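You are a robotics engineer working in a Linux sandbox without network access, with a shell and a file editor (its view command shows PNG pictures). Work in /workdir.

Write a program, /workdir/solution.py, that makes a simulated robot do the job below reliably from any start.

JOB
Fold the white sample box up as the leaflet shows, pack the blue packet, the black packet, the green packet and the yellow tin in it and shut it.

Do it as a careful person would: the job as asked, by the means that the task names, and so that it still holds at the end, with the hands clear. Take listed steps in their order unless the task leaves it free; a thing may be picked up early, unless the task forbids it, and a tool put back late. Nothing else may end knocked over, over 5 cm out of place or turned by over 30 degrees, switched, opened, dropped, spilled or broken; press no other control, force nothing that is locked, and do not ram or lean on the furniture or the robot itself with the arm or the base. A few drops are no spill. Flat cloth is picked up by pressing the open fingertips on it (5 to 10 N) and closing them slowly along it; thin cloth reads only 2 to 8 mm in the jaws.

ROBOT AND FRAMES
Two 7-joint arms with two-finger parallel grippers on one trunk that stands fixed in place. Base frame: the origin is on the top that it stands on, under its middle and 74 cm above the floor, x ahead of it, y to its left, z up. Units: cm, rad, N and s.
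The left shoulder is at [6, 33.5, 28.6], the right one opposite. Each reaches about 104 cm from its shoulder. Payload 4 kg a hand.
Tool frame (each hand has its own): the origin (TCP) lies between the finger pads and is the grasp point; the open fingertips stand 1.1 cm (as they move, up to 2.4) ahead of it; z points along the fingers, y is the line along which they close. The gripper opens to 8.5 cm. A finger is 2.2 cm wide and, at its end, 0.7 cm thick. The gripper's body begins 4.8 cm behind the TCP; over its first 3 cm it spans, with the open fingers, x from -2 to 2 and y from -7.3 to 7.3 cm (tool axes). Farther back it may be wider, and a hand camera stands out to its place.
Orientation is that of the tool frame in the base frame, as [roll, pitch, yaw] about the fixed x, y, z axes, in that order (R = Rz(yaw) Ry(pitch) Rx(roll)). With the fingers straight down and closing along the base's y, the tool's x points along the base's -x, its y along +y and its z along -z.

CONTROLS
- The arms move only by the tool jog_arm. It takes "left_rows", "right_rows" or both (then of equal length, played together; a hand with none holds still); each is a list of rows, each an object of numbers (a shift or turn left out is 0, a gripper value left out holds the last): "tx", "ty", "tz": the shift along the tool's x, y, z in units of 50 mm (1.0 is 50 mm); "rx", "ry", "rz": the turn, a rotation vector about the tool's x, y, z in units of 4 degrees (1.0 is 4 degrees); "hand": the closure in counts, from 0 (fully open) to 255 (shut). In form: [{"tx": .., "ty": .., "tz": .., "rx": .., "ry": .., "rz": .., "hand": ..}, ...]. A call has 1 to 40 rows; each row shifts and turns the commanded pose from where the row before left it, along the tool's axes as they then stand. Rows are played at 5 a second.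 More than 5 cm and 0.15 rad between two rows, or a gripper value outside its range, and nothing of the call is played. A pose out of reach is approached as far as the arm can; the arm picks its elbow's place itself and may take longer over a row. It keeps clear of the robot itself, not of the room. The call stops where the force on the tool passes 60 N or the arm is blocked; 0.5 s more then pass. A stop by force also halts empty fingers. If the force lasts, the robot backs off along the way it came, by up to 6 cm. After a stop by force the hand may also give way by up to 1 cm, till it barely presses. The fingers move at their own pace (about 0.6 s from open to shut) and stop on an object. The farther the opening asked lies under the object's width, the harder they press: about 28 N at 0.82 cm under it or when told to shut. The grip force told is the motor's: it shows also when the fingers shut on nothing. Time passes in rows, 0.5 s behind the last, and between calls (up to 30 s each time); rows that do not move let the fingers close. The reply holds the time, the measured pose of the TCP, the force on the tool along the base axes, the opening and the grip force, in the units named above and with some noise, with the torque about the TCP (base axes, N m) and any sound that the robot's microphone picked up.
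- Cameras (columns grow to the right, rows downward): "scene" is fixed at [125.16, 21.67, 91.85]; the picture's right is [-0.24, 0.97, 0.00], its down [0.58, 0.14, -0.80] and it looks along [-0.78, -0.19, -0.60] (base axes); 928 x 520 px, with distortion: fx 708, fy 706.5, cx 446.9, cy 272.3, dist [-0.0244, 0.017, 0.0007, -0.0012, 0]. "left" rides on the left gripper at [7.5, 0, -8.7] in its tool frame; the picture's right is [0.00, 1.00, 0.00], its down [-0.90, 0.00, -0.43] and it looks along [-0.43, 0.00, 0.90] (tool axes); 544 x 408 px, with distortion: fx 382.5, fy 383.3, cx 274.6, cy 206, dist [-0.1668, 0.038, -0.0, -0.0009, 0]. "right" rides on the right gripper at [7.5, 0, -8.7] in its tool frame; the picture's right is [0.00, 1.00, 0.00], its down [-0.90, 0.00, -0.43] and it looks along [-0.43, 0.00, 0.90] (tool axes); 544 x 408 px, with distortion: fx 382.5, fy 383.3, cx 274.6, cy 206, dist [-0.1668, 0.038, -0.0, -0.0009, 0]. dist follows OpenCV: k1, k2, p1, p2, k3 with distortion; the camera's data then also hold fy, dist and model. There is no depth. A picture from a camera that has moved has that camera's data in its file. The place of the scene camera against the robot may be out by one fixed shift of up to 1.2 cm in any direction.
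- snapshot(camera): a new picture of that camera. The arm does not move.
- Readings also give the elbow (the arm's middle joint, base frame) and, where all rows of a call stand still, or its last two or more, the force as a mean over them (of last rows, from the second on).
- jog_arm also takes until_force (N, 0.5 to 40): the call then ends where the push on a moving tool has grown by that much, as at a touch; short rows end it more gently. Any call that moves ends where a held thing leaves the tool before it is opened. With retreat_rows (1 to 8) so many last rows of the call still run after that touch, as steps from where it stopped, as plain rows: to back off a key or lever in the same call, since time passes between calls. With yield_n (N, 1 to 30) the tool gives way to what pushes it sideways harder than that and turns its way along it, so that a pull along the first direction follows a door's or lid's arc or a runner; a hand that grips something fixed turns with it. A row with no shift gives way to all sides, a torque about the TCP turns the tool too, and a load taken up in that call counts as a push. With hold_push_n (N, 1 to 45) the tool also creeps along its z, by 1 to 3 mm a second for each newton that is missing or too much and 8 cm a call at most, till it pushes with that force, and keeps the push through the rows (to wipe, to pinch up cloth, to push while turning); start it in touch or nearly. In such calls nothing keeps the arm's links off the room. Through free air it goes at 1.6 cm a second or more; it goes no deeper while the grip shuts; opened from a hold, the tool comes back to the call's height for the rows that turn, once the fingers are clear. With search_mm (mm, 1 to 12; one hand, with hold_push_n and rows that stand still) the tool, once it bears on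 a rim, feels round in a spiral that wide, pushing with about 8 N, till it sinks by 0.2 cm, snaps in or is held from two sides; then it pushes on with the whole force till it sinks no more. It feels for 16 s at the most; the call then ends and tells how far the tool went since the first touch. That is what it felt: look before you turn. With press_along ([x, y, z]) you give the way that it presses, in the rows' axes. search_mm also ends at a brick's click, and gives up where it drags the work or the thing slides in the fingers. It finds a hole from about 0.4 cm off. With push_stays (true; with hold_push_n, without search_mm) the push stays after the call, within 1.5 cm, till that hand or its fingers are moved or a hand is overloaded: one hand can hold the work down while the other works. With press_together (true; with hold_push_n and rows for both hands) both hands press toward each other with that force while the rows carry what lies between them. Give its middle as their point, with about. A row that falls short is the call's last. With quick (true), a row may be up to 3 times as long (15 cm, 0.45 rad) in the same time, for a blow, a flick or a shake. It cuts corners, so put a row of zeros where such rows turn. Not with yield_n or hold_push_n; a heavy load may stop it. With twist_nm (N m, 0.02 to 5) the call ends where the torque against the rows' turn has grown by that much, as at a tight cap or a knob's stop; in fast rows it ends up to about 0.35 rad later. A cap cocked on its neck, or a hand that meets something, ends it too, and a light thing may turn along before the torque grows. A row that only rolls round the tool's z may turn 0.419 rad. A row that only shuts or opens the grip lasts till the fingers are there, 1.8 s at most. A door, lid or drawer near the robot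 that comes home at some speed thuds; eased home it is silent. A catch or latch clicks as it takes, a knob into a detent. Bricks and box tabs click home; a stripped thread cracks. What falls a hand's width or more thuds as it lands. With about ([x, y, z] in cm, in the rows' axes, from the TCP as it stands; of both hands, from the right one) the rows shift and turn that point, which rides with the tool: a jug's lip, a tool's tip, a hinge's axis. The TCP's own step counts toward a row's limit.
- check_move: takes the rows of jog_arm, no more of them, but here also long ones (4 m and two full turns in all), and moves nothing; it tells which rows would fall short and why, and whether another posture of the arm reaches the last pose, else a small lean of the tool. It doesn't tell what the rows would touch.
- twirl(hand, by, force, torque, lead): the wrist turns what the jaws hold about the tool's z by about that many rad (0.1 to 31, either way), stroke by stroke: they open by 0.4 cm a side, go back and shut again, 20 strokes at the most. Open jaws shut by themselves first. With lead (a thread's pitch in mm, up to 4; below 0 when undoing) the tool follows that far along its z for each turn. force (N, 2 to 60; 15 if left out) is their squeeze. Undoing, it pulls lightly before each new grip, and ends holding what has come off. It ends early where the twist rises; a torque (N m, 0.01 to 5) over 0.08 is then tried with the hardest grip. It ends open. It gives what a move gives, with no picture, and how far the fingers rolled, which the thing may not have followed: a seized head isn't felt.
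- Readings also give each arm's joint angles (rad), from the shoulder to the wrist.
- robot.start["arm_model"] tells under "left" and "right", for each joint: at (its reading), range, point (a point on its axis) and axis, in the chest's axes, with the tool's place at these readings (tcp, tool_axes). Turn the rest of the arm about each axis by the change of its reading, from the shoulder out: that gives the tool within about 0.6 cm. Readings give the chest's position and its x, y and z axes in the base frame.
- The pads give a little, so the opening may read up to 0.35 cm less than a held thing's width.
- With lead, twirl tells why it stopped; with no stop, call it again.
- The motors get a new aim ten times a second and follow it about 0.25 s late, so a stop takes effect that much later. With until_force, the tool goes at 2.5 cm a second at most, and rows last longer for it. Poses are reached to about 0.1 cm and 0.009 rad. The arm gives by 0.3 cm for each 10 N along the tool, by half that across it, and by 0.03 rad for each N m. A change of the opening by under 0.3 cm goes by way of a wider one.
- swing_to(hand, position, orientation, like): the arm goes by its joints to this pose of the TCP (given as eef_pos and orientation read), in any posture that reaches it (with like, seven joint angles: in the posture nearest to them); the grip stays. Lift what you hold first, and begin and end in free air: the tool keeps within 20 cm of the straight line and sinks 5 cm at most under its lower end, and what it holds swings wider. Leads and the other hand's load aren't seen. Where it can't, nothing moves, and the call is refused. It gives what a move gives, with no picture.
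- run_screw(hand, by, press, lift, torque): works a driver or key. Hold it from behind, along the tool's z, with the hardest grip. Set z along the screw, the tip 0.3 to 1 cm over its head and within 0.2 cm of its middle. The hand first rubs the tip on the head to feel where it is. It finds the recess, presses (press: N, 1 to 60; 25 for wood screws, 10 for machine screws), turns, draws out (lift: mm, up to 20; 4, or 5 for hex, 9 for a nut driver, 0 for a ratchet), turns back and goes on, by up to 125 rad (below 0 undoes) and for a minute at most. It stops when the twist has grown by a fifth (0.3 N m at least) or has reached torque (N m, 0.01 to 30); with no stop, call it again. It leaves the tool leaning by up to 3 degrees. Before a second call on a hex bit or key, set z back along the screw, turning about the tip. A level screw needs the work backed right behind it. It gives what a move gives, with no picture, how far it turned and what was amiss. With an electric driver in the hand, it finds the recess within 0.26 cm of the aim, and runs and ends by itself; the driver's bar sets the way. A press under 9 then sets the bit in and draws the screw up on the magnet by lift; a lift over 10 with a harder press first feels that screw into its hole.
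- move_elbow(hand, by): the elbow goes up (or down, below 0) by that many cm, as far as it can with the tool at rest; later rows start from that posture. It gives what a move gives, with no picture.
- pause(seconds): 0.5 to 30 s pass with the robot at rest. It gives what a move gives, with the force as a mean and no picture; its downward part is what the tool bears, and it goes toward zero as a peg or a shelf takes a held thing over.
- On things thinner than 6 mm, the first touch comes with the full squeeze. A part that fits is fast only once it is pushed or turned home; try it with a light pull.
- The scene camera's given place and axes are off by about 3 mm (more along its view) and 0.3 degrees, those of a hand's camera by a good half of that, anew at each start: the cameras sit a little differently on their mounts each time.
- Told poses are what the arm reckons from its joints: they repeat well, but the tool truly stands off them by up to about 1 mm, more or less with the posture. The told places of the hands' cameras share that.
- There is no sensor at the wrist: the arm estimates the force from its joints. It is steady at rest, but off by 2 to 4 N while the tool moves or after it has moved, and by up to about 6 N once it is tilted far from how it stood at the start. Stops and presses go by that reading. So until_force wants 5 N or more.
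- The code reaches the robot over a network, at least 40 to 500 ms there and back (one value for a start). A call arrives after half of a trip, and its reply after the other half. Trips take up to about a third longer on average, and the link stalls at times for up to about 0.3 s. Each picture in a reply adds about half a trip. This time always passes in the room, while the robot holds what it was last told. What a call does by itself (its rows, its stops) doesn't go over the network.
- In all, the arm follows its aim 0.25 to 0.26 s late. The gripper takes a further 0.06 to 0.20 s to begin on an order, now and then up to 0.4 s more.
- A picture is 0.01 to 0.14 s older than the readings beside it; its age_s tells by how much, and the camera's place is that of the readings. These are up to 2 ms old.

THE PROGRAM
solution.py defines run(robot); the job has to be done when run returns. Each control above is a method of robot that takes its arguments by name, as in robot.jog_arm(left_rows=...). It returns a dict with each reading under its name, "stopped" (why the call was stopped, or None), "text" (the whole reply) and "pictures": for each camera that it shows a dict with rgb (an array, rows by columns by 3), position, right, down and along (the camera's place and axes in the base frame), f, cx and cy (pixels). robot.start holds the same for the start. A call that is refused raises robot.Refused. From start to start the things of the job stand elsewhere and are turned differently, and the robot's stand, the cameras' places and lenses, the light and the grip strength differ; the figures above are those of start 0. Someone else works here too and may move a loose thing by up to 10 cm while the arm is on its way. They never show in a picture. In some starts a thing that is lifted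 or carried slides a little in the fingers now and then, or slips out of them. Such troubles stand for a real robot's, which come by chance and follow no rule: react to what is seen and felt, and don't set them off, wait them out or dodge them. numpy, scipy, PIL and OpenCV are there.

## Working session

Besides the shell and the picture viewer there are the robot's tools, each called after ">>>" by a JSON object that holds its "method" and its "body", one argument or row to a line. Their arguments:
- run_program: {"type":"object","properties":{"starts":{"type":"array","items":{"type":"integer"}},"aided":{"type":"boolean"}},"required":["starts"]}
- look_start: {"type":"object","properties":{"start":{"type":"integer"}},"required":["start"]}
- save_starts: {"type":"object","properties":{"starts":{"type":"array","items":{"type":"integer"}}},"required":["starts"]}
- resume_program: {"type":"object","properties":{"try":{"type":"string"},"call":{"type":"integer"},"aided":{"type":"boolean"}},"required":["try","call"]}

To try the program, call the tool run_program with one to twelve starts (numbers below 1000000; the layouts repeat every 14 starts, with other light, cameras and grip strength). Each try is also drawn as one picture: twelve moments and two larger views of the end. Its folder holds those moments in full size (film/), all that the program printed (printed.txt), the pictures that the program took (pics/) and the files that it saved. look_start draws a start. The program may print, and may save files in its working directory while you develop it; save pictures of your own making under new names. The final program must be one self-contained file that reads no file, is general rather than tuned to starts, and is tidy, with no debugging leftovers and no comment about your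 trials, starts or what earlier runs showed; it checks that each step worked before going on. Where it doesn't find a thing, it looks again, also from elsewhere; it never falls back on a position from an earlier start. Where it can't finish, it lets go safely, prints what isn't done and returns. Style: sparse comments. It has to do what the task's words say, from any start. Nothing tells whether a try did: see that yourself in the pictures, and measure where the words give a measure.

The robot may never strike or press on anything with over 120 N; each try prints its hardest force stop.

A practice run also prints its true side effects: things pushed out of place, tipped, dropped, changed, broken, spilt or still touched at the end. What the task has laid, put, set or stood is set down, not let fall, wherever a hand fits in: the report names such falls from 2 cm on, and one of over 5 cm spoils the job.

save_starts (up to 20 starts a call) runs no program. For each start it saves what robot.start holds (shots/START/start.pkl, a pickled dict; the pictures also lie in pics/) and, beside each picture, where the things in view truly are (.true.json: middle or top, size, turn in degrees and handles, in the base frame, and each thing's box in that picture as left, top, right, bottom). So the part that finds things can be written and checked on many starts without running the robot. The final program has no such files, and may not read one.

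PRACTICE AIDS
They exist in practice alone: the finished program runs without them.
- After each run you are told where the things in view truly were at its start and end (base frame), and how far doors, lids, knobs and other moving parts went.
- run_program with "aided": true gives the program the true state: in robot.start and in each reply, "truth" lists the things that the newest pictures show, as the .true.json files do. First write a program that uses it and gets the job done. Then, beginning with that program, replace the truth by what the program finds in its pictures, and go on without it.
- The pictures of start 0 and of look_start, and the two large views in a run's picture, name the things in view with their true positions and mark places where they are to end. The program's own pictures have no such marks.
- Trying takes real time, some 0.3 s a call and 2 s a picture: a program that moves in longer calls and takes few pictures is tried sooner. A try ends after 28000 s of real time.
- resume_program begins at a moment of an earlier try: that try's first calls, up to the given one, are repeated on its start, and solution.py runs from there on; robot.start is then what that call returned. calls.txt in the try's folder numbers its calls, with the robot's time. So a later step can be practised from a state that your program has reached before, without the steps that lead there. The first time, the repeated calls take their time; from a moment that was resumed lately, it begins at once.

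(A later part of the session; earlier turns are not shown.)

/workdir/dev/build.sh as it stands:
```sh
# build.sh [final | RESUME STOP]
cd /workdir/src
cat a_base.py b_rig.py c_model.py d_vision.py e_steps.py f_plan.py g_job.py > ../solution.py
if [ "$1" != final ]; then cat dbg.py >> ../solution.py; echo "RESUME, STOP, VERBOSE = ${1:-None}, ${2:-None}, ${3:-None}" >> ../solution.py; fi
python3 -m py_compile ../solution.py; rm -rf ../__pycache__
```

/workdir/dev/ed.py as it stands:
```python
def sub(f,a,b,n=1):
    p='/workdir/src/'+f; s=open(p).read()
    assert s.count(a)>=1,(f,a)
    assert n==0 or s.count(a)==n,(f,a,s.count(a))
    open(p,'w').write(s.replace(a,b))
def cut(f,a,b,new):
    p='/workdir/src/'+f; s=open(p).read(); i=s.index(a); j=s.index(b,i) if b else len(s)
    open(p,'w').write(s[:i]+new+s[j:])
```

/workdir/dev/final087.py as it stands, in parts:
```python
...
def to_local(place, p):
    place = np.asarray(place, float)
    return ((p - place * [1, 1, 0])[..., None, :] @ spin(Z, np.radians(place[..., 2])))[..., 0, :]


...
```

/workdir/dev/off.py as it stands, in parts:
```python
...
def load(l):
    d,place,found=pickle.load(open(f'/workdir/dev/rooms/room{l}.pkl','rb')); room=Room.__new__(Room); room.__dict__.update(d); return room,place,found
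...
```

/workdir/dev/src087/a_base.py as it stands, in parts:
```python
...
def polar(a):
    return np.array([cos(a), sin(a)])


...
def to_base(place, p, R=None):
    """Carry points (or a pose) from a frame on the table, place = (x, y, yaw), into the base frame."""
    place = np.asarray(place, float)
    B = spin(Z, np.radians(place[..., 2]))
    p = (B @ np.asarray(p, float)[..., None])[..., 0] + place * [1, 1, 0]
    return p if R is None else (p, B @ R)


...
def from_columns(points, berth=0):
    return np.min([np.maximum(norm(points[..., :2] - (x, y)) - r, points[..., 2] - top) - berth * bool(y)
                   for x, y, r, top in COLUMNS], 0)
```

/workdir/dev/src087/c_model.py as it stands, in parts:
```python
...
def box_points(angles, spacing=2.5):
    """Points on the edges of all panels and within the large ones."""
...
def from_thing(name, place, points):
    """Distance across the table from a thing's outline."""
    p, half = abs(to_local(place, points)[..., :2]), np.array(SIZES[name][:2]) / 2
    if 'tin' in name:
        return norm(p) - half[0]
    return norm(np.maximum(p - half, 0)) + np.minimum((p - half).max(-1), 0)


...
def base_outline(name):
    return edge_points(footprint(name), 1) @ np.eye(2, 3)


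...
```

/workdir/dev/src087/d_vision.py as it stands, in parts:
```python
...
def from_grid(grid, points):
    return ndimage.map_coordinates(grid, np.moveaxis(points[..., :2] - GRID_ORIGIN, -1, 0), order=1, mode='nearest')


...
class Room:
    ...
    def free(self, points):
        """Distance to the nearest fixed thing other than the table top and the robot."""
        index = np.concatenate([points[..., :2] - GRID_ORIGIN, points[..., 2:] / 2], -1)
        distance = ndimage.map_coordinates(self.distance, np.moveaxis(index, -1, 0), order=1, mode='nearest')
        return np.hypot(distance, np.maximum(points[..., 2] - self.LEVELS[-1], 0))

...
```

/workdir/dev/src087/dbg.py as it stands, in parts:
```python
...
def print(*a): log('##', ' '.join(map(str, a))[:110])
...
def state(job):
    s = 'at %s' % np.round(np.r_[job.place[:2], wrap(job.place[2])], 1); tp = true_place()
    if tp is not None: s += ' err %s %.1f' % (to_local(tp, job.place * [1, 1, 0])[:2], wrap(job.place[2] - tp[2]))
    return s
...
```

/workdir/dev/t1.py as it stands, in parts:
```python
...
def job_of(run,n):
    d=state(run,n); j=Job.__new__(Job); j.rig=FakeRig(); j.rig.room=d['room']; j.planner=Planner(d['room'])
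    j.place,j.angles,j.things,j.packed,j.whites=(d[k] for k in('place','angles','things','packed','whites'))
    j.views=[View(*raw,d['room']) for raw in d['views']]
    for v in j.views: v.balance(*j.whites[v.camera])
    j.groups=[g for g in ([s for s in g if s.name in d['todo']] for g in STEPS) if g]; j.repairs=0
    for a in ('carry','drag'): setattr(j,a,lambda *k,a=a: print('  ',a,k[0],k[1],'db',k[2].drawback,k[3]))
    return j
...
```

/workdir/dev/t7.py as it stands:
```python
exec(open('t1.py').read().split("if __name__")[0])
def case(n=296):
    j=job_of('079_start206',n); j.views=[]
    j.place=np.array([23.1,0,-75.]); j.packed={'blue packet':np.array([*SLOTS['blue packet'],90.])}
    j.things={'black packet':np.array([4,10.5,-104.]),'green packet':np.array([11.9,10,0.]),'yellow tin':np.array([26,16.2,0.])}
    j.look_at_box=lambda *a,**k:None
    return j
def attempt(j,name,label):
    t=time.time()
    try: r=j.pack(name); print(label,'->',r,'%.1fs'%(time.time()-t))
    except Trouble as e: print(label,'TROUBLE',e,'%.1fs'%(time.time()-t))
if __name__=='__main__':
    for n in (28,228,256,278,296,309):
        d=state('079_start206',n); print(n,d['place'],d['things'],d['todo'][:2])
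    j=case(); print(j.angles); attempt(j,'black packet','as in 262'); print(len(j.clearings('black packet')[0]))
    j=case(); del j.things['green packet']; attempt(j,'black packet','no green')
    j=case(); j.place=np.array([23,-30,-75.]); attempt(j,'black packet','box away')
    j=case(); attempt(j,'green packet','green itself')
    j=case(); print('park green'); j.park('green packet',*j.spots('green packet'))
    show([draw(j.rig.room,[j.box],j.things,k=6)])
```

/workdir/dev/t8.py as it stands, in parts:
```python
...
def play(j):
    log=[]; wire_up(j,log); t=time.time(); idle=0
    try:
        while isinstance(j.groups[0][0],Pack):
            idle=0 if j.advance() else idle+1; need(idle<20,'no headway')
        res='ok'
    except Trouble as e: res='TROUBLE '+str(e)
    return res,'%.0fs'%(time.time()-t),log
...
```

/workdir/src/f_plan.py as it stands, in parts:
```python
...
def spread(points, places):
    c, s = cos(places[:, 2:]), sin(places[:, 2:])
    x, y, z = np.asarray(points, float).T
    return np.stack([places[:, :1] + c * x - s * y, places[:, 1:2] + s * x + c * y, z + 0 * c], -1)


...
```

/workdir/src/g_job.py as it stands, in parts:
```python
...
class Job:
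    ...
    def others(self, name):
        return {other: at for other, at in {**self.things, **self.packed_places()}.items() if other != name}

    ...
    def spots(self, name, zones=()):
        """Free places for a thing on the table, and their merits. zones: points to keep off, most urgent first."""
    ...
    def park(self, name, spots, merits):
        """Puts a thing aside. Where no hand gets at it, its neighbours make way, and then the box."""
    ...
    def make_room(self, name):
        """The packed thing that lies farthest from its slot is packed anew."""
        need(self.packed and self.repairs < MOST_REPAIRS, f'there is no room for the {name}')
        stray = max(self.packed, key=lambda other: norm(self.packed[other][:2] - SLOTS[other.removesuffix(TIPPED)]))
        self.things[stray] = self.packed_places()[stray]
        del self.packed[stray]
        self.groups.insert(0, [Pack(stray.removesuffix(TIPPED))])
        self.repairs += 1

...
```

```bash
cd /workdir/dev; cat > t9.py <<'E'
exec(open('t8.py').read().rsplit('if __name__',1)[0])
import glob,re
def bases():
    found={}
    for d in sorted(glob.glob('/workdir/runs/0[78]*_start*'),reverse=True):
        l=int(d.split('start')[1])%14
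        if l in found: continue
        for f in sorted(glob.glob(d+'/state*.pkl'))[5:]:
            if os.path.getsize(f)==0: continue
            s=pickle.load(open(f,'rb'))
            if s['todo'][0]=='blue packet' and len(s['things'])==4: found[l]=(d.split('/')[-1],int(f[-7:-4]))
            if 'blue packet' not in s['todo']: break
    return found
def two(a):
    k,l,(run,n)=a; j=job_of(run,n); j.views=[]; j.look_at_box=lambda *a,**k:None; rng=np.random.default_rng(k*100+l); room=j.rig.room
    card=cKDTree(to_base(j.place,box_points(j.angles,1))[:,:2]); start=state(run,min(int(f[-7:-4]) for f in glob.glob(f'/workdir/runs/{run}/state*.pkl')))['things']
    for name in rng.permutation(list(j.things))[:3]:
        name=str(name)
        for _ in range(200):
            base=(j.things,start)[rng.integers(2)][name]
            p=base+np.r_[rng.uniform(2,10)*polar(rng.uniform(0,360)),rng.uniform(-40,40)]; o=spread(base_outline(name),p[None])[0]
            if min(card.query(o[:,:2])[0].min()-.6,room.free(o).min()-1.5,from_columns(o).min()-1.5,from_grid(room.inland,o).min()-1,*[from_thing(*t,o).min()-.5 for t in j.others(name).items()])>0: j.things[name]=p; break
    before={n[:3]:v.round(1) for n,v in j.things.items()}; place=j.place
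    r=play(j); return (k,l,*r[:2],len(r[2]))+((place,before,r[2]) if r[0]!='ok' else ())
import os
if __name__=='__main__':
    if not os.path.exists('bases.pkl'): pickle.dump(bases(),open('bases.pkl','wb'))
    B=pickle.load(open('bases.pkl','rb')); print(B,flush=True)
    with Pool(2) as p:
        for r in p.imap_unordered(two,[(k,l,b) for k in range(int(sys.argv[1]),int(sys.argv[2])) for l,b in B.items()]): print(*r,flush=True)
E
OMP_NUM_THREADS=1 timeout 200 python3 t9.py 0 8 > t9.txt 2>&1; head -1 t9.txt; grep -c ' ok ' t9.txt; tail -n +2 t9.txt | grep -v ' ok '; grep ' ok ' t9.txt | tr '\n' ';'
```

```text
{5: ('086_start243', 441), 12: ('086_start236', 427), 10: ('082_start234', 317), 8: ('082_start232', 334), 4: ('082_start228', 360), 2: ('082_start226', 266), 1: ('082_start225', 471), 0: ('082_start224', 322), 11: ('078_start207', 270), 13: ('074_start195', 261), 9: ('074_start191', 299), 7: ('074_start189', 273), 6: ('074_start188', 258), 3: ('074_start185', 259)}
109
1 10 TROUBLE no hand can move the black packet 5s 1 [ 19.52  -3.32 284.14] {'blu': array([14., 18.,  0.]), 'bla': array([-3. , 11.1, 89.2]), 'gre': array([32.8, 13.8, 56.3]), 'yel': array([ 25.2,  14. , -32.2])} ['PACK blue r db0.0']
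2 8 TROUBLE there is no room for the blue packet 0s 0 [ 35.82  12.85 302.59] {'bla': array([ 36.6,  13.1, 309.6]), 'gre': array([25.9, 26.5, 14.1]), 'yel': array([ 28., -12.,   0.]), 'blu': array([ 16.9,  -0.2, 125.7])} []
0 12 ok 3s 4;0 5 ok 3s 4;0 8 ok 3s 4;0 10 ok 6s 5;0 2 ok 3s 4;0 4 ok 8s 6;0 1 ok 4s 4;0 0 ok 3s 4;0 13 ok 3s 4;0 11 ok 7s 5;0 9 ok 3s 4;0 7 ok 3s 4;0 6 ok 3s 4;0 3 ok 3s 4;1 5 ok 3s 4;1 12 ok 3s 4;1 8 ok 4s 4;1 4 ok 3s 4;1 2 ok 3s 4;1 1 ok 3s 4;1 0 ok 3s 4;1 13 ok 3s 4;1 11 ok 6s 5;1 9 ok 3s 4;1 7 ok 3s 4;1 6 ok 3s 4;1 3 ok 3s 4;2 5 ok 3s 4;2 12 ok 6s 5;2 10 ok 6s 5;2 4 ok 3s 4;2 2 ok 3s 4;2 0 ok 3s 4;2 1 ok 3s 4;2 13 ok 3s 4;2 9 ok 3s 4;2 11 ok 6s 5;2 7 ok 3s 4;2 6 ok 3s 4;2 3 ok 3s 4;3 5 ok 4s 4;3 10 ok 3s 4;3 12 ok 6s 5;3 8 ok 3s 4;3 4 ok 3s 4;3 1 ok 3s 4;3 2 ok 7s 5;3 0 ok 3s 4;3 13 ok 3s 4;3 11 ok 6s 5;3 9 ok 3s 4;3 7 ok 3s 4;3 6 ok 3s 4;3 3 ok 3s 4;4 5 ok 3s 4;4 12 ok 3s 4;4 8 ok 3s 4;4 10 ok 6s 5;4 4 ok 3s 4;4 2 ok 3s 4;4 1 ok 3s 4;4 0 ok 3s 4;4 13 ok 3s 4;4 11 ok 6s 5;4 9 ok 3s 4;4 7 ok 3s 4;4 3 ok 3s 4;4 6 ok 7s 5;5 5 ok 3s 4;5 12 ok 3s 4;5 10 ok 3s 4;5 8 ok 3s 4;5 4 ok 3s 4;5 2 ok 3s 4;5 0 ok 3s 4;5 1 ok 5s 5;5 13 ok 3s 4;5 9 ok 3s 4;5 11 ok 6s 5;5 6 ok 3s 4;5 7 ok 3s 4;5 3 ok 3s 4;6 5 ok 3s 4;6 12 ok 3s 4;6 8 ok 3s 4;6 10 ok 6s 5;6 2 ok 3s 4;6 4 ok 6s 5;6 1 ok 5s 5;6 0 ok 3s 4;6 13 ok 3s 4;6 11 ok 6s 5;6 9 ok 3s 4;6 6 ok 2s 4;6 7 ok 3s 4;6 3 ok 2s 4;7 5 ok 2s 4;7 10 ok 2s 4;7 12 ok 4s 5;7 8 ok 2s 4;7 4 ok 2s 4;7 2 ok 2s 4;7 1 ok 2s 4;7 0 ok 2s 4;7 11 ok 2s 4;7 13 ok 2s 4;7 9 ok 2s 4;7 7 ok 2s 4;7 6 ok 2s 4;
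```

```bash
cd /workdir/src; cat > /tmp/e.py <<'E'
exec(open('../dev/ed.py').read())
sub('g_job.py','''        """The packed thing that lies farthest from its slot is packed anew."""
''','''        """What has fallen into the box is put aside, else the thing farthest from its slot is packed anew."""
        for other, at in self.things.items():
            if other != name and (abs(to_local(self.place, at * [1, 1, 0])[:2]) < (8, 6.5)).all():
                return self.park(other, *self.spots(other))
''')
E
python3 /tmp/e.py; cd ../dev; cat > t10.py <<'E'
exec(open('t9.py').read().rsplit('if __name__',1)[0])
B=pickle.load(open('bases.pkl','rb')); print(two((2,8,B[8]))); print(one(0))
E
timeout 100 python3 t10.py; sh /workdir/dev/build.sh final; cd ..; python3 -c "
import ast;s=open('solution.py').read();ast.parse(s);print(len(s.splitlines()),max(map(len,s.splitlines())))"; python3 -c "import solution"; diff dev/final087.py solution.py; python3 -m pyflakes solution.py 2>&1 | head
```

```text
(2, 8, 'ok', '4s', 5)
(0, ('ok', '8s', ['park green r 28,-14 db0.0', 'drag black 13,14', 'PACK black r db0.0', 'PACK green l db0.0', 'PACK yellow r db0.0']))
2200 120
1412a1413
> ELBOW_ROOM = 11  # what a leaning hand needs around a thing
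1565,1566c1566,1567
<     def relocation(self, groups, place, angles, things):
<         """The first slide toward a place where the work can go on: hand, grip and the places on the way."""
---
>     def relocation(self, groups, place, angles, things, shunned=None):
>         """The way to a place where the work can go on, clear of a shunned spot, and the grips that reach along it."""
1568a1570,1571
>         if shunned is not None:
>             near = near[norm(spread(box_points(angles, 3.5), places[near]) - shunned).min(1) > ELBOW_ROOM + 1.5]
1954c1957
<     def park(self, name, spots, merits):
---
>     def shift(self, name, spots, merits):
1961a1965,1976
>                 return True
>         return False
> 
>     def park(self, name, spots, merits):
>         """Puts a thing aside. Where no hand gets at it, its neighbours make way, and then the box."""
>         if self.shift(name, spots, merits):
>             return
>         at = self.things[name] * [1, 1, 0]
>         around = GROUND[norm(GROUND - at) < ELBOW_ROOM]
>         gaps = {other: from_thing(other, place, at) for other, place in self.things.items() if other != name}
>         for other in sorted(gaps, key=gaps.get):
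>             if gaps[other] < ELBOW_ROOM and self.shift(other, *self.spots(other, [around])):
1963c1978,1980
<         raise Trouble(f'no hand can move the {name}')
---
>         crowded = norm(to_base(self.place, box_points(self.angles, 3.5))[:, :2] - at[:2]).min() < ELBOW_ROOM
>         need(crowded, f'no hand can move the {name}')
>         self.relocate(at)
1997c2014,2017
<         """The packed thing that lies farthest from its slot is packed anew."""
---
>         """What has fallen into the box is put aside, else the thing farthest from its slot is packed anew."""
>         for other, at in self.things.items():
>             if other != name and (abs(to_local(self.place, at * [1, 1, 0])[:2]) < (8, 6.5)).all():
>                 return self.park(other, *self.spots(other))
2031c2051
<     def relocate(self):
---
>     def relocate(self, shunned=None):
2033c2053
<         path, held, options = self.planner.relocation(self.groups, *self.box, self.things)
---
>         path, held, options = self.planner.relocation(self.groups, *self.box, self.things, shunned)
2040c2060,2063
<             return self.park(name, *self.spots(name, spread(points, path[free + 1:])))
---
>             spots = self.spots(name, spread(points, path[free + 1:]))
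>             if shunned is None:
>                 return self.park(name, *spots)
>             return need(self.shift(name, *spots), f'no hand can move the {name}')
python3.13: No module named pyflakes
```

>>> {"method": "run_program", "body": {
  "starts": [276,290,304,278,265,266,267,268,269,271]
}}

```text
start 276: the program ran to its end; ended at 1183 s after 448 calls; force stops 0; side effects: none; picture: runs/089_start276/film.png
truly, at the start (base frame, cm): white sample box middle [12.2, -15.3, 0.2], turned 145.0 degrees; blue packet middle [39.7, 2.4, 1.0], turned 106.0 degrees; white sample box inside top [12.1, -15.4, 0.3], turned 145.0 degrees; black packet middle [4.1, 10.5, 0.9], turned -104.0 degrees; green packet middle [32.0, 9.2, 1.0], turned 93.0 degrees; yellow tin middle [26.0, 16.2, 0.9], turned 25.0 degrees; white sample box left front ear middle [27.2, -13.4, 0.2], turned to -0.0 degrees (shut 90.0, open 0.0); white sample box left side middle [21.3, -21.8, 0.2], turned to 0.0 degrees (shut 90.0, open 0.0); white sample box inner wall middle [21.4, -2.3, 0.2], turned to -0.0 degrees (shut 90.0, open 0.0); white sample box wall top middle [19.7, -4.6, 0.2], turned to -0.0 degrees (shut 90.0, open 0.0)
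truly, at the end (base frame, cm): white sample box middle [37.1, 0.7, 0.2], turned -5.0 degrees
truly, parts that move: white sample box left front ear turns from 90 (shut) to 0 (open) degrees: -0 at the start, -31.4 to 155.6 on the way, 89.6 at the end; white sample box left side turns from 90 (shut) to 0 (open) degrees: 0 at the start, 0 to 147.7 on the way, 89.3 at the end; white sample box inner wall turns from 90 (shut) to 0 (open) degrees: -0 at the start, -0 to 121.2 on the way, 95.3 at the end; white sample box wall top turns from 90 (shut) to 0 (open) degrees: -0 at the start, -0.1 to 85.2 on the way, 85 at the end; white sample box left back ear turns from 90 (shut) to 0 (open) degrees: 0 at the start, -31.3 to 153.5 on the way, 89.4 at the end; white sample box front wall turns from 90 (shut) to 0 (open) degrees: -0 at the start, -0.1 to 90.6 on the way, 89.5 at the end; white sample box back wall turns from 90 (shut) to 0 (open) degrees: -0 at the start, -0.5 to 90.5 on the way, 87.5 at the end; white sample box right side turns from 90 (shut) to 0 (open) degrees: -0 at the start, -0 to 146.9 on the way, 89.3 at the end
The box is folded, packed and shut.

start 290: the program ran to its end; ended at 1232 s after 482 calls; force stops 0; side effects: none; picture: runs/089_start290/film.png
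truly, at the start (base frame, cm): white sample box middle [12.2, -15.3, 0.2], turned 145.0 degrees; blue packet middle [39.7, 2.4, 1.0], turned 106.0 degrees; white sample box inside top [12.1, -15.4, 0.3], turned 145.0 degrees; black packet middle [4.0, 10.5, 0.9], turned -104.0 degrees; green packet middle [32.0, 9.2, 1.0], turned 93.0 degrees; yellow tin middle [26.0, 16.2, 0.9], turned 25.0 degrees; white sample box inner wall middle [21.4, -2.2, 0.2], turned to -0.0 degrees (shut 90.0, open 0.0); white sample box left front ear middle [27.2, -13.4, 0.2], turned to -0.0 degrees (shut 90.0, open 0.0); white sample box wall top middle [19.7, -4.6, 0.2], turned to -0.0 degrees (shut 90.0, open 0.0); white sample box left side middle [21.3, -21.8, 0.2], turned to 0.0 degrees (shut 90.0, open 0.0); white sample box front wall middle [18.1, -6.9, 0.2], turned to -0.0 degrees (shut 90.0, open 0.0)
truly, at the end (base frame, cm): white sample box middle [36.5, 1.7, 0.2], turned -5.0 degrees
truly, parts that move: white sample box inner wall turns from 90 (shut) to 0 (open) degrees: -0 at the start, -0 to 121.9 on the way, 95.2 at the end; white sample box left front ear turns from 90 (shut) to 0 (open) degrees: -0 at the start, -25.4 to 155.3 on the way, 89.6 at the end; white sample box wall top turns from 90 (shut) to 0 (open) degrees: -0 at the start, -1 to 85.2 on the way, 85 at the end; white sample box left side turns from 90 (shut) to 0 (open) degrees: 0 at the start, 0 to 145.5 on the way, 89.3 at the end; white sample box front wall turns from 90 (shut) to 0 (open) degrees: -0 at the start, -0.1 to 90.8 on the way, 89.5 at the end; white sample box left back ear turns from 90 (shut) to 0 (open) degrees: 0 at the start, -25.4 to 153.4 on the way, 89.4 at the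 end; white sample box back wall turns from 90 (shut) to 0 (open) degrees: -0 at the start, -1.1 to 90.5 on the way, 87.5 at the end; white sample box right side turns from 90 (shut) to 0 (open) degrees: -0 at the start, -0 to 146.8 on the way, 89.3 at the end
Setback: the blue packet does not lie well in the box
Setback: the blue packet does not lie well in the box
The box is folded, packed and shut.

start 304: the program ran to its end; ended at 1193 s after 464 calls; force stops 0; side effects: none; picture: runs/089_start304/film.png
truly, at the start (base frame, cm): white sample box middle [12.2, -15.3, 0.2], turned 145.0 degrees; blue packet middle [39.7, 2.4, 1.0], turned 106.0 degrees; white sample box inside top [12.1, -15.4, 0.3], turned 145.0 degrees; black packet middle [4.1, 10.5, 0.9], turned -104.0 degrees; green packet middle [32.0, 9.2, 1.0], turned 93.0 degrees; yellow tin middle [26.0, 16.2, 0.9], turned 25.0 degrees; white sample box left front ear middle [27.2, -13.4, 0.2], turned to -0.0 degrees (shut 90.0, open 0.0); white sample box inner wall middle [21.4, -2.3, 0.2], turned to -0.0 degrees (shut 90.0, open 0.0); white sample box left side middle [21.3, -21.8, 0.2], turned to 0.0 degrees (shut 90.0, open 0.0); white sample box wall top middle [19.7, -4.6, 0.2], turned to -0.0 degrees (shut 90.0, open 0.0); white sample box front wall middle [18.1, -6.9, 0.2], turned to -0.0 degrees (shut 90.0, open 0.0); white sample box left back ear middle [15.4, -30.1, 0.2], turned to 0.0 degrees (shut 90.0, open 0.0)
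truly, at the end (base frame, cm): white sample box middle [35.5, 8.7, 0.2], turned -7.0 degrees; white sample box back wall middle [36.4, 16.4, 2.7], turned to 89.1 degrees (shut 90.0, open 0.0)
truly, parts that move: white sample box left front ear turns from 90 (shut) to 0 (open) degrees: -0 at the start, -27.9 to 154.5 on the way, 89.6 at the end; white sample box inner wall turns from 90 (shut) to 0 (open) degrees: -0 at the start, -0 to 121.7 on the way, 97.4 at the end; white sample box left side turns from 90 (shut) to 0 (open) degrees: 0 at the start, 0 to 146.9 on the way, 89.2 at the end; white sample box wall top turns from 90 (shut) to 0 (open) degrees: -0 at the start, -2 to 83 on the way, 82.7 at the end; white sample box front wall turns from 90 (shut) to 0 (open) degrees: -0 at the start, -0.1 to 90.6 on the way, 89.5 at the end; white sample box left back ear turns from 90 (shut) to 0 (open) degrees: 0 at the start, -27.9 to 151.7 on the way, 89.5 at the end; white sample box back wall turns from 90 (shut) to 0 (open) degrees: -0 at the start, -1.1 to 90.5 on the way, 89.1 at the end; white sample box right side turns from 90 (shut) to 0 (open) degrees: -0 at the start, -0 to 147.2 on the way, 89.2 at the end
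The box is folded, packed and shut.

start 278: the program ran to its end; ended at 1953 s after 621 calls; force stops 0; side effects: none; picture: runs/089_start278/film.png
truly, at the start (base frame, cm): white sample box middle [10.7, -12.7, 0.2], turned 142.0 degrees; blue packet middle [33.4, -12.9, 1.0], turned -136.0 degrees; white sample box inside top [10.6, -12.8, 0.3], turned 142.0 degrees; black packet middle [12.2, 11.3, 0.9], turned -162.0 degrees; green packet middle [26.6, 7.0, 1.0], turned -69.0 degrees; yellow tin middle [35.1, -2.1, 0.9], turned 135.0 degrees; white sample box inner wall middle [20.5, -0.1, 0.2], turned to -0.0 degrees (shut 90.0, open 0.0); white sample box wall top middle [18.8, -2.3, 0.2], turned to -0.0 degrees (shut 90.0, open 0.0); white sample box left front ear middle [25.9, -11.4, 0.2], turned to -0.0 degrees (shut 90.0, open 0.0); white sample box front wall middle [17.0, -4.6, 0.2], turned to -0.0 degrees (shut 90.0, open 0.0); white sample box left side middle [19.6, -19.5, 0.2], turned to 0.0 degrees (shut 90.0, open 0.0)
truly, at the end (base frame, cm): white sample box middle [36.1, -5.9, 0.2], turned -1.0 degrees; blue packet middle [32.9, -8.8, 1.3], turned -99.0 degrees; white sample box inside top [36.1, -5.7, 0.3], turned -1.0 degrees; black packet middle [39.7, -4.2, 1.2], turned 89.0 degrees; green packet middle [38.9, -10.1, 1.3], turned 89.0 degrees; yellow tin middle [34.5, -2.9, 1.2], turned -121.0 degrees; white sample box lid flap middle [36.4, 5.2, 16.6], turned to 61.4 degrees (shut 90.0, open 0.0); white sample box wall top middle [36.0, -13.2, 5.3], turned to 86.2 degrees (shut 90.0, open 0.0); white sample box front wall middle [36.0, -13.6, 2.7], turned to 89.4 degrees (shut 90.0, open 0.0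); white sample box lid middle [36.4, 6.9, 8.4], turned to 76.9 degrees (shut 90.0, open 0.0); white sample box inner wall middle [36.0, -12.8, 2.8], turned to 92.9 degrees (shut 90.0, open 0.0)
truly, parts that move: white sample box inner wall turns from 90 (shut) to 0 (open) degrees: -0 at the start, -0.1 to 96.7 on the way, 92.9 at the end; white sample box wall top turns from 90 (shut) to 0 (open) degrees: -0 at the start, -0 to 94.6 on the way, 86.2 at the end; white sample box left front ear turns from 90 (shut) to 0 (open) degrees: -0 at the start, -27.4 to 156.7 on the way, 89.6 at the end; white sample box front wall turns from 90 (shut) to 0 (open) degrees: -0 at the start, -0.1 to 90.5 on the way, 89.4 at the end; white sample box left side turns from 90 (shut) to 0 (open) degrees: 0 at the start, 0 to 146.1 on the way, 89 at the end; white sample box left back ear turns from 90 (shut) to 0 (open) degrees: 0 at the start, -27.3 to 165.3 on the way, 98.2 at the end; white sample box back wall turns from 90 (shut) to 0 (open) degrees: -0 at the start, -0.6 to 31.3 on the way, 12.2 at the end; white sample box lid turns from 90 (shut) to 0 (open) degrees: -0 at the start, -0.2 to 128 on the way, 76.9 at the end
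Setback: the fold stands at only -2 degrees
Setback: the box does not look as it should
Setback: the box does not look as it should
Setback: the box does not look as it should
Setback: the box does not look as it should
Setback: the box does not look as it should
Setback: the box does not look as it should
Setback: the box does not look as it should
Stopped, as the box does not look as it should. Not done: lid

start 265: the program ran to its end; ended at 954 s after 369 calls; force stops 0; side effects: none; picture: runs/089_start265/film.png
truly, at the start (base frame, cm): white sample box middle [47.9, 13.3, 0.2], turned -173.0 degrees; blue packet middle [37.2, 46.2, 1.0], turned -60.0 degrees; white sample box inside top [48.0, 13.1, 0.3], turned -173.0 degrees; black packet middle [45.3, 37.4, 0.9], turned -130.0 degrees; green packet middle [55.3, 44.1, 1.0], turned 177.0 degrees; yellow tin middle [57.2, 52.9, 0.9], turned -38.0 degrees; leaflet middle [17.4, 0.6, 13.3], turned 92.0 degrees; white sample box right back ear middle [38.1, 1.8, 0.2], turned to 0.0 degrees (shut 90.0, open 0.0); white sample box right lid wing middle [40.3, -8.1, 0.2], turned to 0.0 degrees (shut 90.0, open 0.0); white sample box right side middle [36.8, 11.9, 0.2], turned to -0.0 degrees (shut 90.0, open 0.0); white sample box back wall middle [49.2, 3.1, 0.2], turned to -0.0 degrees (shut 90.0, open 0.0); white sample box lid middle [50.4, -6.5, 0.2], turned to -0.0 degrees (shut 90.0, open 0.0); white sample box inner wall middle [46.0, 29.1, 0.2], turned to -0.0 degrees (shut 90.0, open 0.0); white sample box wall top middle [46.3, 26.3, 0.2], turned to -0.0 degrees (shut 90.0, open 0.0); white sample box lid flap middle [51.5, -15.7, 0.2], turned to 0.0 degrees (shut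 90.0, open 0.0); white sample box right front ear middle [35.6, 22.1, 0.2], turned to -0.0 degrees (shut 90.0, open 0.0)
truly, at the end (base frame, cm): white sample box middle [54.2, 1.3, 0.2], turned 178.0 degrees; black nozzle holder middle [37.0, -43.0, 2.6], turned -90.0 degrees; red suction cup middle [43.0, -34.0, 0.9], turned -90.0 degrees; green seal ring middle [49.0, -43.0, 1.5], turned -90.0 degrees; seal rest middle [49.0, -43.0, 0.8], turned 90.0 degrees; grey end plate middle [41.0, -64.0, 1.8], turned 90.0 degrees
truly, parts that move: white sample box right back ear turns from 90 (shut) to 0 (open) degrees: 0 at the start, -27.9 to 154.9 on the way, 89.5 at the end; white sample box right lid wing turns from 90 (shut) to 0 (open) degrees: 0 at the start, 0 to 168.8 on the way, 94.5 at the end; white sample box right side turns from 90 (shut) to 0 (open) degrees: -0 at the start, -0 to 146.9 on the way, 89 at the end; white sample box back wall turns from 90 (shut) to 0 (open) degrees: -0 at the start, -0.2 to 90.5 on the way, 88.7 at the end; white sample box lid turns from 90 (shut) to 0 (open) degrees: -0 at the start, -0.3 to 91.7 on the way, 91.7 at the end; white sample box inner wall turns from 90 (shut) to 0 (open) degrees: -0 at the start, -0 to 121 on the way, 95.4 at the end; white sample box wall top turns from 90 (shut) to 0 (open) degrees: -0 at the start, -0 to 85.1 on the way, 84.8 at the end; white sample box lid flap turns from 90 (shut) to 0 (open) degrees: 0 at the start, 0 to 115.8 on the way, 87.2 at the end
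The box is folded, packed and shut.

start 266: the program ran to its end; ended at 1233 s after 430 calls; force stops 0; side effects: none; picture: runs/089_start266/film.png
truly, at the start (base frame, cm): white sample box middle [17.6, -13.6, 0.2], turned 115.0 degrees; blue packet middle [28.2, 15.9, 1.0], turned -103.0 degrees; white sample box inside top [17.4, -13.7, 0.3], turned 115.0 degrees; black packet middle [39.5, 23.5, 0.9], turned 2.0 degrees; green packet middle [36.0, 2.6, 1.0], turned 130.0 degrees; yellow tin middle [47.4, 7.4, 0.9], turned -61.0 degrees; white sample box left front ear middle [31.6, -19.5, 0.2], turned to -0.0 degrees (shut 90.0, open 0.0); white sample box inner wall middle [32.1, -6.9, 0.2], turned to -0.0 degrees (shut 90.0, open 0.0); white sample box wall top middle [29.5, -8.1, 0.2], turned to -0.0 degrees (shut 90.0, open 0.0); white sample box front wall middle [26.9, -9.3, 0.2], turned to -0.0 degrees (shut 90.0, open 0.0); white sample box left side middle [22.3, -23.8, 0.2], turned to 0.0 degrees (shut 90.0, open 0.0)
truly, at the end (base frame, cm): white sample box middle [45.2, 8.0, 0.2], turned 166.0 degrees; white sample box wall top middle [47.1, 15.1, 5.3], turned to 85.5 degrees (shut 90.0, open 0.0); white sample box front wall middle [47.2, 15.4, 2.7], turned to 89.5 degrees (shut 90.0, open 0.0); white sample box inner wall middle [47.0, 14.8, 2.8], turned to 94.9 degrees (shut 90.0, open 0.0); white sample box lid flap middle [46.9, 14.4, 3.0], turned to 87.4 degrees (shut 90.0, open 0.0)
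truly, parts that move: white sample box left front ear turns from 90 (shut) to 0 (open) degrees: -0 at the start, -27.9 to 152.4 on the way, 89.6 at the end; white sample box inner wall turns from 90 (shut) to 0 (open) degrees: -0 at the start, -0 to 121.8 on the way, 94.9 at the end; white sample box wall top turns from 90 (shut) to 0 (open) degrees: -0 at the start, -0.3 to 85.6 on the way, 85.5 at the end; white sample box front wall turns from 90 (shut) to 0 (open) degrees: -0 at the start, -0.1 to 90.8 on the way, 89.5 at the end; white sample box left side turns from 90 (shut) to 0 (open) degrees: 0 at the start, 0 to 146.7 on the way, 89.3 at the end; white sample box right front ear turns from 90 (shut) to 0 (open) degrees: -0 at the start, -38.8 to 154.6 on the way, 89.6 at the end; white sample box left back ear turns from 90 (shut) to 0 (open) degrees: 0 at the start, -27.9 to 150.9 on the way, 89.6 at the end; white sample box right side turns from 90 (shut) to 0 (open) degrees: -0 at the start, -0 to 149.4 on the way, 89.3 at the end
The box is folded, packed and shut.

start 267: the program ran to its end; ended at 1452 s after 539 calls; force stops 0; side effects: none; picture: runs/089_start267/film.png
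truly, at the start (base frame, cm): white sample box middle [17.0, -4.1, 0.2], turned -160.0 degrees; blue packet middle [24.3, 20.4, 1.0], turned 63.0 degrees; white sample box inside top [17.1, -4.2, 0.3], turned -160.0 degrees; black packet middle [17.2, 39.5, 0.9], turned 168.0 degrees; green packet middle [8.2, 20.2, 1.0], turned -164.0 degrees; yellow tin middle [17.0, 29.1, 0.9], turned 103.0 degrees; white sample box left side middle [27.5, -0.2, 0.2], turned to -0.0 degrees (shut 90.0, open 0.0); white sample box left back ear middle [31.1, -9.7, 0.2], turned to 0.0 degrees (shut 90.0, open 0.0); white sample box left front ear middle [23.9, 9.4, 0.2], turned to -0.0 degrees (shut 90.0, open 0.0); white sample box left lid wing middle [33.6, -19.5, 0.2], turned to -0.0 degrees (shut 90.0, open 0.0); white sample box back wall middle [20.6, -13.7, 0.2], turned to -0.0 degrees (shut 90.0, open 0.0); white sample box front wall middle [13.4, 5.5, 0.2], turned to -0.0 degrees (shut 90.0, open 0.0); white sample box wall top middle [12.4, 8.2, 0.2], turned to -0.0 degrees (shut 90.0, open 0.0); white sample box inner wall middle [11.4, 10.9, 0.2], turned to -0.0 degrees (shut 90.0, open 0.0); white sample box lid middle [24.0, -22.7, 0.2], turned to -0.0 degrees (shut 90.0, open 0.0); white sample box right side middle [6.5, -8.0, 0.2], turned to -0.0 degrees (shut 90.0, open 0.0)
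truly, at the end (base frame, cm): white sample box middle [22.8, 35.8, 0.2], turned 12.0 degrees; white sample box right lid wing middle [30.5, 37.8, 3.2], turned to 96.5 degrees (shut 90.0, open 0.0); white sample box right side middle [31.2, 37.7, 2.7], turned to 89.3 degrees (shut 90.0, open 0.0); white sample box lid middle [22.6, 36.4, 5.2], turned to 91.5 degrees (shut 90.0, open 0.0); white sample box right back ear middle [26.9, 44.2, 2.7], turned to 89.5 degrees (shut 90.0, open 0.0); white sample box wall top middle [24.3, 28.6, 5.3], turned to 85.5 degrees (shut 90.0, open 0.0); white sample box lid flap middle [24.2, 29.3, 3.0], turned to 87.6 degrees (shut 90.0, open 0.0); white sample box inner wall middle [24.3, 29.0, 2.8], turned to 94.6 degrees (shut 90.0, open 0.0); white sample box back wall middle [21.1, 43.3, 2.7], turned to 89.1 degrees (shut 90.0, open 0.0); white sample box front wall middle [24.4, 28.3, 2.7], turned to 89.5 degrees (shut 90.0, open 0.0); white sample box left lid wing middle [14.9, 34.3, 3.2], turned to 96.0 degrees (shut 90.0, open 0.0); white sample box left side middle [14.3, 33.9, 2.7], turned to 89.3 degrees (shut 90.0, open 0.0)
truly, parts that move: white sample box left side turns from 90 (shut) to 0 (open) degrees: -0 at the start, -0 to 147.3 on the way, 89.3 at the end; white sample box left back ear turns from 90 (shut) to 0 (open) degrees: 0 at the start, -29.5 to 153 on the way, 89.5 at the end; white sample box left front ear turns from 90 (shut) to 0 (open) degrees: -0 at the start, -29.6 to 155.9 on the way, 89.6 at the end; white sample box left lid wing turns from 90 (shut) to 0 (open) degrees: -0 at the start, -0 to 169.5 on the way, 96 at the end; white sample box back wall turns from 90 (shut) to 0 (open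) degrees: -0 at the start, -0.4 to 90.5 on the way, 89.1 at the end; white sample box front wall turns from 90 (shut) to 0 (open) degrees: -0 at the start, -0.1 to 90.6 on the way, 89.5 at the end; white sample box wall top turns from 90 (shut) to 0 (open) degrees: -0 at the start, -0.3 to 85.8 on the way, 85.5 at the end; white sample box inner wall turns from 90 (shut) to 0 (open) degrees: -0 at the start, -0.1 to 111.9 on the way, 94.6 at the end
Setback: the black packet is not between the fingers
Setback: the black packet slipped out
The box is folded, packed and shut.

start 268: the program ran to its end; ended at 957 s after 364 calls; force stops 0; side effects: none; picture: runs/089_start268/film.png
truly, at the start (base frame, cm): white sample box middle [53.2, 14.3, 0.2], turned -175.0 degrees; blue packet middle [46.5, 48.9, 1.0], turned 28.0 degrees; white sample box inside top [53.2, 14.1, 0.3], turned -175.0 degrees; black packet middle [48.4, 38.6, 0.9], turned 121.0 degrees; green packet middle [58.2, 46.3, 1.0], turned 162.0 degrees; yellow tin middle [58.7, 56.2, 0.9], turned -67.0 degrees; leaflet middle [20.0, -5.5, 13.3], turned 94.0 degrees; white sample box right back ear middle [42.9, 3.3, 0.2], turned to 0.0 degrees (shut 90.0, open 0.0); white sample box right lid wing middle [44.7, -6.7, 0.2], turned to 0.0 degrees (shut 90.0, open 0.0); white sample box right side middle [42.0, 13.4, 0.2], turned to -0.0 degrees (shut 90.0, open 0.0); white sample box back wall middle [54.0, 4.1, 0.2], turned to -0.0 degrees (shut 90.0, open 0.0); white sample box lid middle [54.8, -5.5, 0.2], turned to -0.0 degrees (shut 90.0, open 0.0); white sample box lid flap middle [55.6, -14.8, 0.2], turned to 0.0 degrees (shut 90.0, open 0.0); white sample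 box right front ear middle [41.2, 23.6, 0.2], turned to -0.0 degrees (shut 90.0, open 0.0); white sample box left lid wing middle [65.0, -5.0, 0.2], turned to -0.0 degrees (shut 90.0, open 0.0); white sample box left back ear middle [65.2, 5.1, 0.2], turned to 0.0 degrees (shut 90.0, open 0.0)
truly, at the end (base frame, cm): white sample box middle [53.9, 0.3, 0.2], turned 173.0 degrees; blue packet middle [57.6, 2.1, 1.3], turned -96.0 degrees; white sample box inside top [53.9, 0.1, 0.3], turned 173.0 degrees; black packet middle [50.3, -2.7, 1.2], turned -98.0 degrees; green packet middle [51.3, 3.7, 1.3], turned -96.0 degrees; yellow tin middle [56.2, -4.3, 1.2], turned -164.0 degrees; black nozzle holder middle [37.0, -43.0, 2.6], turned -90.0 degrees; red suction cup middle [43.0, -34.0, 0.9], turned -90.0 degrees; green seal ring middle [49.0, -43.0, 1.5], turned -90.0 degrees; seal rest middle [49.0, -43.0, 0.8], turned 90.0 degrees; grey end plate middle [41.0, -64.0, 1.8], turned 90.0 degrees
truly, parts that move: white sample box right back ear turns from 90 (shut) to 0 (open) degrees: 0 at the start, -28 to 151.5 on the way, 89.5 at the end; white sample box right lid wing turns from 90 (shut) to 0 (open) degrees: 0 at the start, 0 to 166.6 on the way, 93.4 at the end; white sample box right side turns from 90 (shut) to 0 (open) degrees: -0 at the start, -0 to 146.9 on the way, 89.2 at the end; white sample box back wall turns from 90 (shut) to 0 (open) degrees: -0 at the start, -0.2 to 90.5 on the way, 88.9 at the end; white sample box lid turns from 90 (shut) to 0 (open) degrees: -0 at the start, -0.3 to 91.2 on the way, 91.2 at the end; white sample box lid flap turns from 90 (shut) to 0 (open) degrees: 0 at the start, 0 to 114.5 on the way, 87.7 at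 the end; white sample box right front ear turns from 90 (shut) to 0 (open) degrees: -0 at the start, -28 to 153.3 on the way, 89.6 at the end; white sample box left lid wing turns from 90 (shut) to 0 (open) degrees: -0 at the start, -0 to 172 on the way, 97.3 at the end
The box is folded, packed and shut.

start 269: the program ran to its end; ended at 1062 s after 364 calls; force stops 0; side effects: none; picture: runs/089_start269/film.png
truly, at the start (base frame, cm): white sample box middle [52.5, 17.0, 0.2], turned 176.0 degrees; blue packet middle [46.6, 55.0, 1.0], turned 81.0 degrees; white sample box inside top [52.5, 16.9, 0.3], turned 176.0 degrees; black packet middle [49.0, 46.0, 0.9], turned 76.0 degrees; green packet middle [37.4, 41.7, 1.0], turned -86.0 degrees; yellow tin middle [57.4, 53.3, 0.9], turned 143.0 degrees; leaflet middle [18.8, 3.8, 13.3], turned 100.0 degrees; white sample box right lid wing middle [40.9, -2.4, 0.2], turned to 0.0 degrees (shut 90.0, open 0.0); white sample box right back ear middle [40.6, 7.8, 0.2], turned to 0.0 degrees (shut 90.0, open 0.0); white sample box lid middle [51.0, -2.8, 0.2], turned to -0.0 degrees (shut 90.0, open 0.0); white sample box back wall middle [51.8, 6.8, 0.2], turned to -0.0 degrees (shut 90.0, open 0.0); white sample box right side middle [41.4, 17.9, 0.2], turned to -0.0 degrees (shut 90.0, open 0.0); white sample box lid flap middle [50.3, -12.0, 0.2], turned to 0.0 degrees (shut 90.0, open 0.0); white sample box left lid wing middle [61.1, -3.9, 0.2], turned to 0.0 degrees (shut 90.0, open 0.0); white sample box left back ear middle [62.9, 6.0, 0.2], turned to 0.0 degrees (shut 90.0, open 0.0); white sample box right front ear middle [42.2, 28.1, 0.2], turned to -0.0 degrees (shut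 90.0, open 0.0)
truly, at the end (base frame, cm): white sample box middle [54.0, 1.0, 0.2], turned 177.0 degrees; black nozzle holder middle [37.0, -43.0, 2.6], turned -90.0 degrees; red suction cup middle [43.0, -34.0, 0.9], turned -90.0 degrees; green seal ring middle [49.0, -43.0, 1.5], turned -90.0 degrees; seal rest middle [49.0, -43.0, 0.8], turned 90.0 degrees; grey end plate middle [41.0, -64.0, 1.8], turned 90.0 degrees
truly, parts that move: white sample box right lid wing turns from 90 (shut) to 0 (open) degrees: 0 at the start, 0 to 167.8 on the way, 95.6 at the end; white sample box right back ear turns from 90 (shut) to 0 (open) degrees: 0 at the start, -27.9 to 151.7 on the way, 89.5 at the end; white sample box lid turns from 90 (shut) to 0 (open) degrees: -0 at the start, -0.3 to 91.3 on the way, 91.3 at the end; white sample box back wall turns from 90 (shut) to 0 (open) degrees: -0 at the start, -0.7 to 90.5 on the way, 88.7 at the end; white sample box right side turns from 90 (shut) to 0 (open) degrees: -0 at the start, -0 to 146.7 on the way, 89 at the end; white sample box lid flap turns from 90 (shut) to 0 (open) degrees: 0 at the start, 0 to 116.5 on the way, 87.5 at the end; white sample box left lid wing turns from 90 (shut) to 0 (open) degrees: 0 at the start, 0 to 170.7 on the way, 97 at the end; white sample box left back ear turns from 90 (shut) to 0 (open) degrees: 0 at the start, -24.4 to 153.7 on the way, 89.5 at the end
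The box is folded, packed and shut.

start 271: the program ran to its end; ended at 1582 s after 573 calls; force stops 0; side effects: none; picture: runs/089_start271/film.png
truly, at the start (base frame, cm): white sample box middle [13.4, -16.3, 0.2], turned 33.0 degrees; blue packet middle [28.7, -50.5, 1.0], turned 32.0 degrees; white sample box inside top [13.4, -16.1, 0.3], turned 33.0 degrees; black packet middle [31.7, -34.6, 0.9], turned -74.0 degrees; green packet middle [39.3, -39.4, 1.0], turned -49.0 degrees; yellow tin middle [23.9, -43.2, 0.9], turned 92.0 degrees; leaflet middle [26.2, 8.7, 13.3], turned -49.0 degrees; white sample box right side middle [22.9, -10.2, 0.2], turned to -0.0 degrees (shut 90.0, open 0.0); white sample box right front ear middle [28.4, -18.8, 0.2], turned to -0.0 degrees (shut 90.0, open 0.0); white sample box inner wall middle [22.1, -29.6, 0.2], turned to -0.0 degrees (shut 90.0, open 0.0); white sample box right back ear middle [17.3, -1.6, 0.2], turned to 0.0 degrees (shut 90.0, open 0.0); white sample box wall top middle [20.6, -27.3, 0.2], turned to -0.0 degrees (shut 90.0, open 0.0); white sample box front wall middle [19.0, -24.8, 0.2], turned to -0.0 degrees (shut 90.0, open 0.0); white sample box right lid wing middle [11.0, 6.3, 0.2], turned to 0.0 degrees (shut 90.0, open 0.0)
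truly, at the end (base frame, cm): white sample box middle [32.2, -27.0, 0.2], turned -136.0 degrees; blue packet middle [32.9, -22.8, 1.3], turned -45.0 degrees; black packet middle [32.3, -31.8, 1.2], turned -46.0 degrees; green packet middle [27.8, -27.0, 1.3], turned -46.0 degrees; yellow tin middle [37.0, -28.5, 1.2], turned -133.0 degrees; white sample box lid middle [32.6, -27.5, 5.3], turned to 91.4 degrees (shut 90.0, open 0.0); white sample box right back ear middle [33.1, -36.3, 2.7], turned to 89.5 degrees (shut 90.0, open 0.0); white sample box back wall middle [37.5, -32.6, 2.7], turned to 88.6 degrees (shut 90.0, open 0.0); white sample box left back ear middle [41.5, -28.2, 2.7], turned to 89.5 degrees (shut 90.0, open 0.0); white sample box right lid wing middle [26.5, -32.9, 3.3], turned to 90.9 degrees (shut 90.0, open 0.0); white sample box right side middle [25.9, -33.1, 2.7], turned to 89.2 degrees (shut 90.0, open 0.0); white sample box left lid wing middle [38.1, -21.6, 3.3], turned to 95.4 degrees (shut 90.0, open 0.0); white sample box wall top middle [27.0, -21.7, 5.3], turned to 84.1 degrees (shut 90.0, open 0.0); white sample box left side middle [38.4, -21.0, 2.7], turned to 89.2 degrees (shut 90.0, open 0.0); white sample box lid flap middle [27.5, -22.3, 3.2], turned to 87.5 degrees (shut 90.0, open 0.0); white sample box inner wall middle [27.3, -22.0, 2.8], turned to 96.1 degrees (shut 90.0, open 0.0)
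truly, parts that move: white sample box right side turns from 90 (shut) to 0 (open) degrees: -0 at the start, -0 to 146.1 on the way, 89.2 at the end; white sample box right front ear turns from 90 (shut) to 0 (open) degrees: -0 at the start, -27.2 to 156.5 on the way, 89.6 at the end; white sample box inner wall turns from 90 (shut) to 0 (open) degrees: -0 at the start, -0 to 120.8 on the way, 96.1 at the end; white sample box right back ear turns from 90 (shut) to 0 (open) degrees: 0 at the start, -27.1 to 156.7 on the way, 89.5 at the end; white sample box wall top turns from 90 (shut) to 0 (open) degrees: -0 at the start, -0.9 to 84.3 on the way, 84.1 at the end; white sample box front wall turns from 90 (shut) to 0 (open) degrees: -0 at the start, -0.3 to 90.6 on the way, 89.5 at the end; white sample box right lid wing turns from 90 (shut) to 0 (open) degrees: 0 at the start, 0 to 167.9 on the way, 90.9 at the end; white sample box back wall turns from 90 (shut) to 0 (open) degrees: -0 at the start, -0.9 to 90.5 on the way, 88.6 at the end
The box is folded, packed and shut.
```

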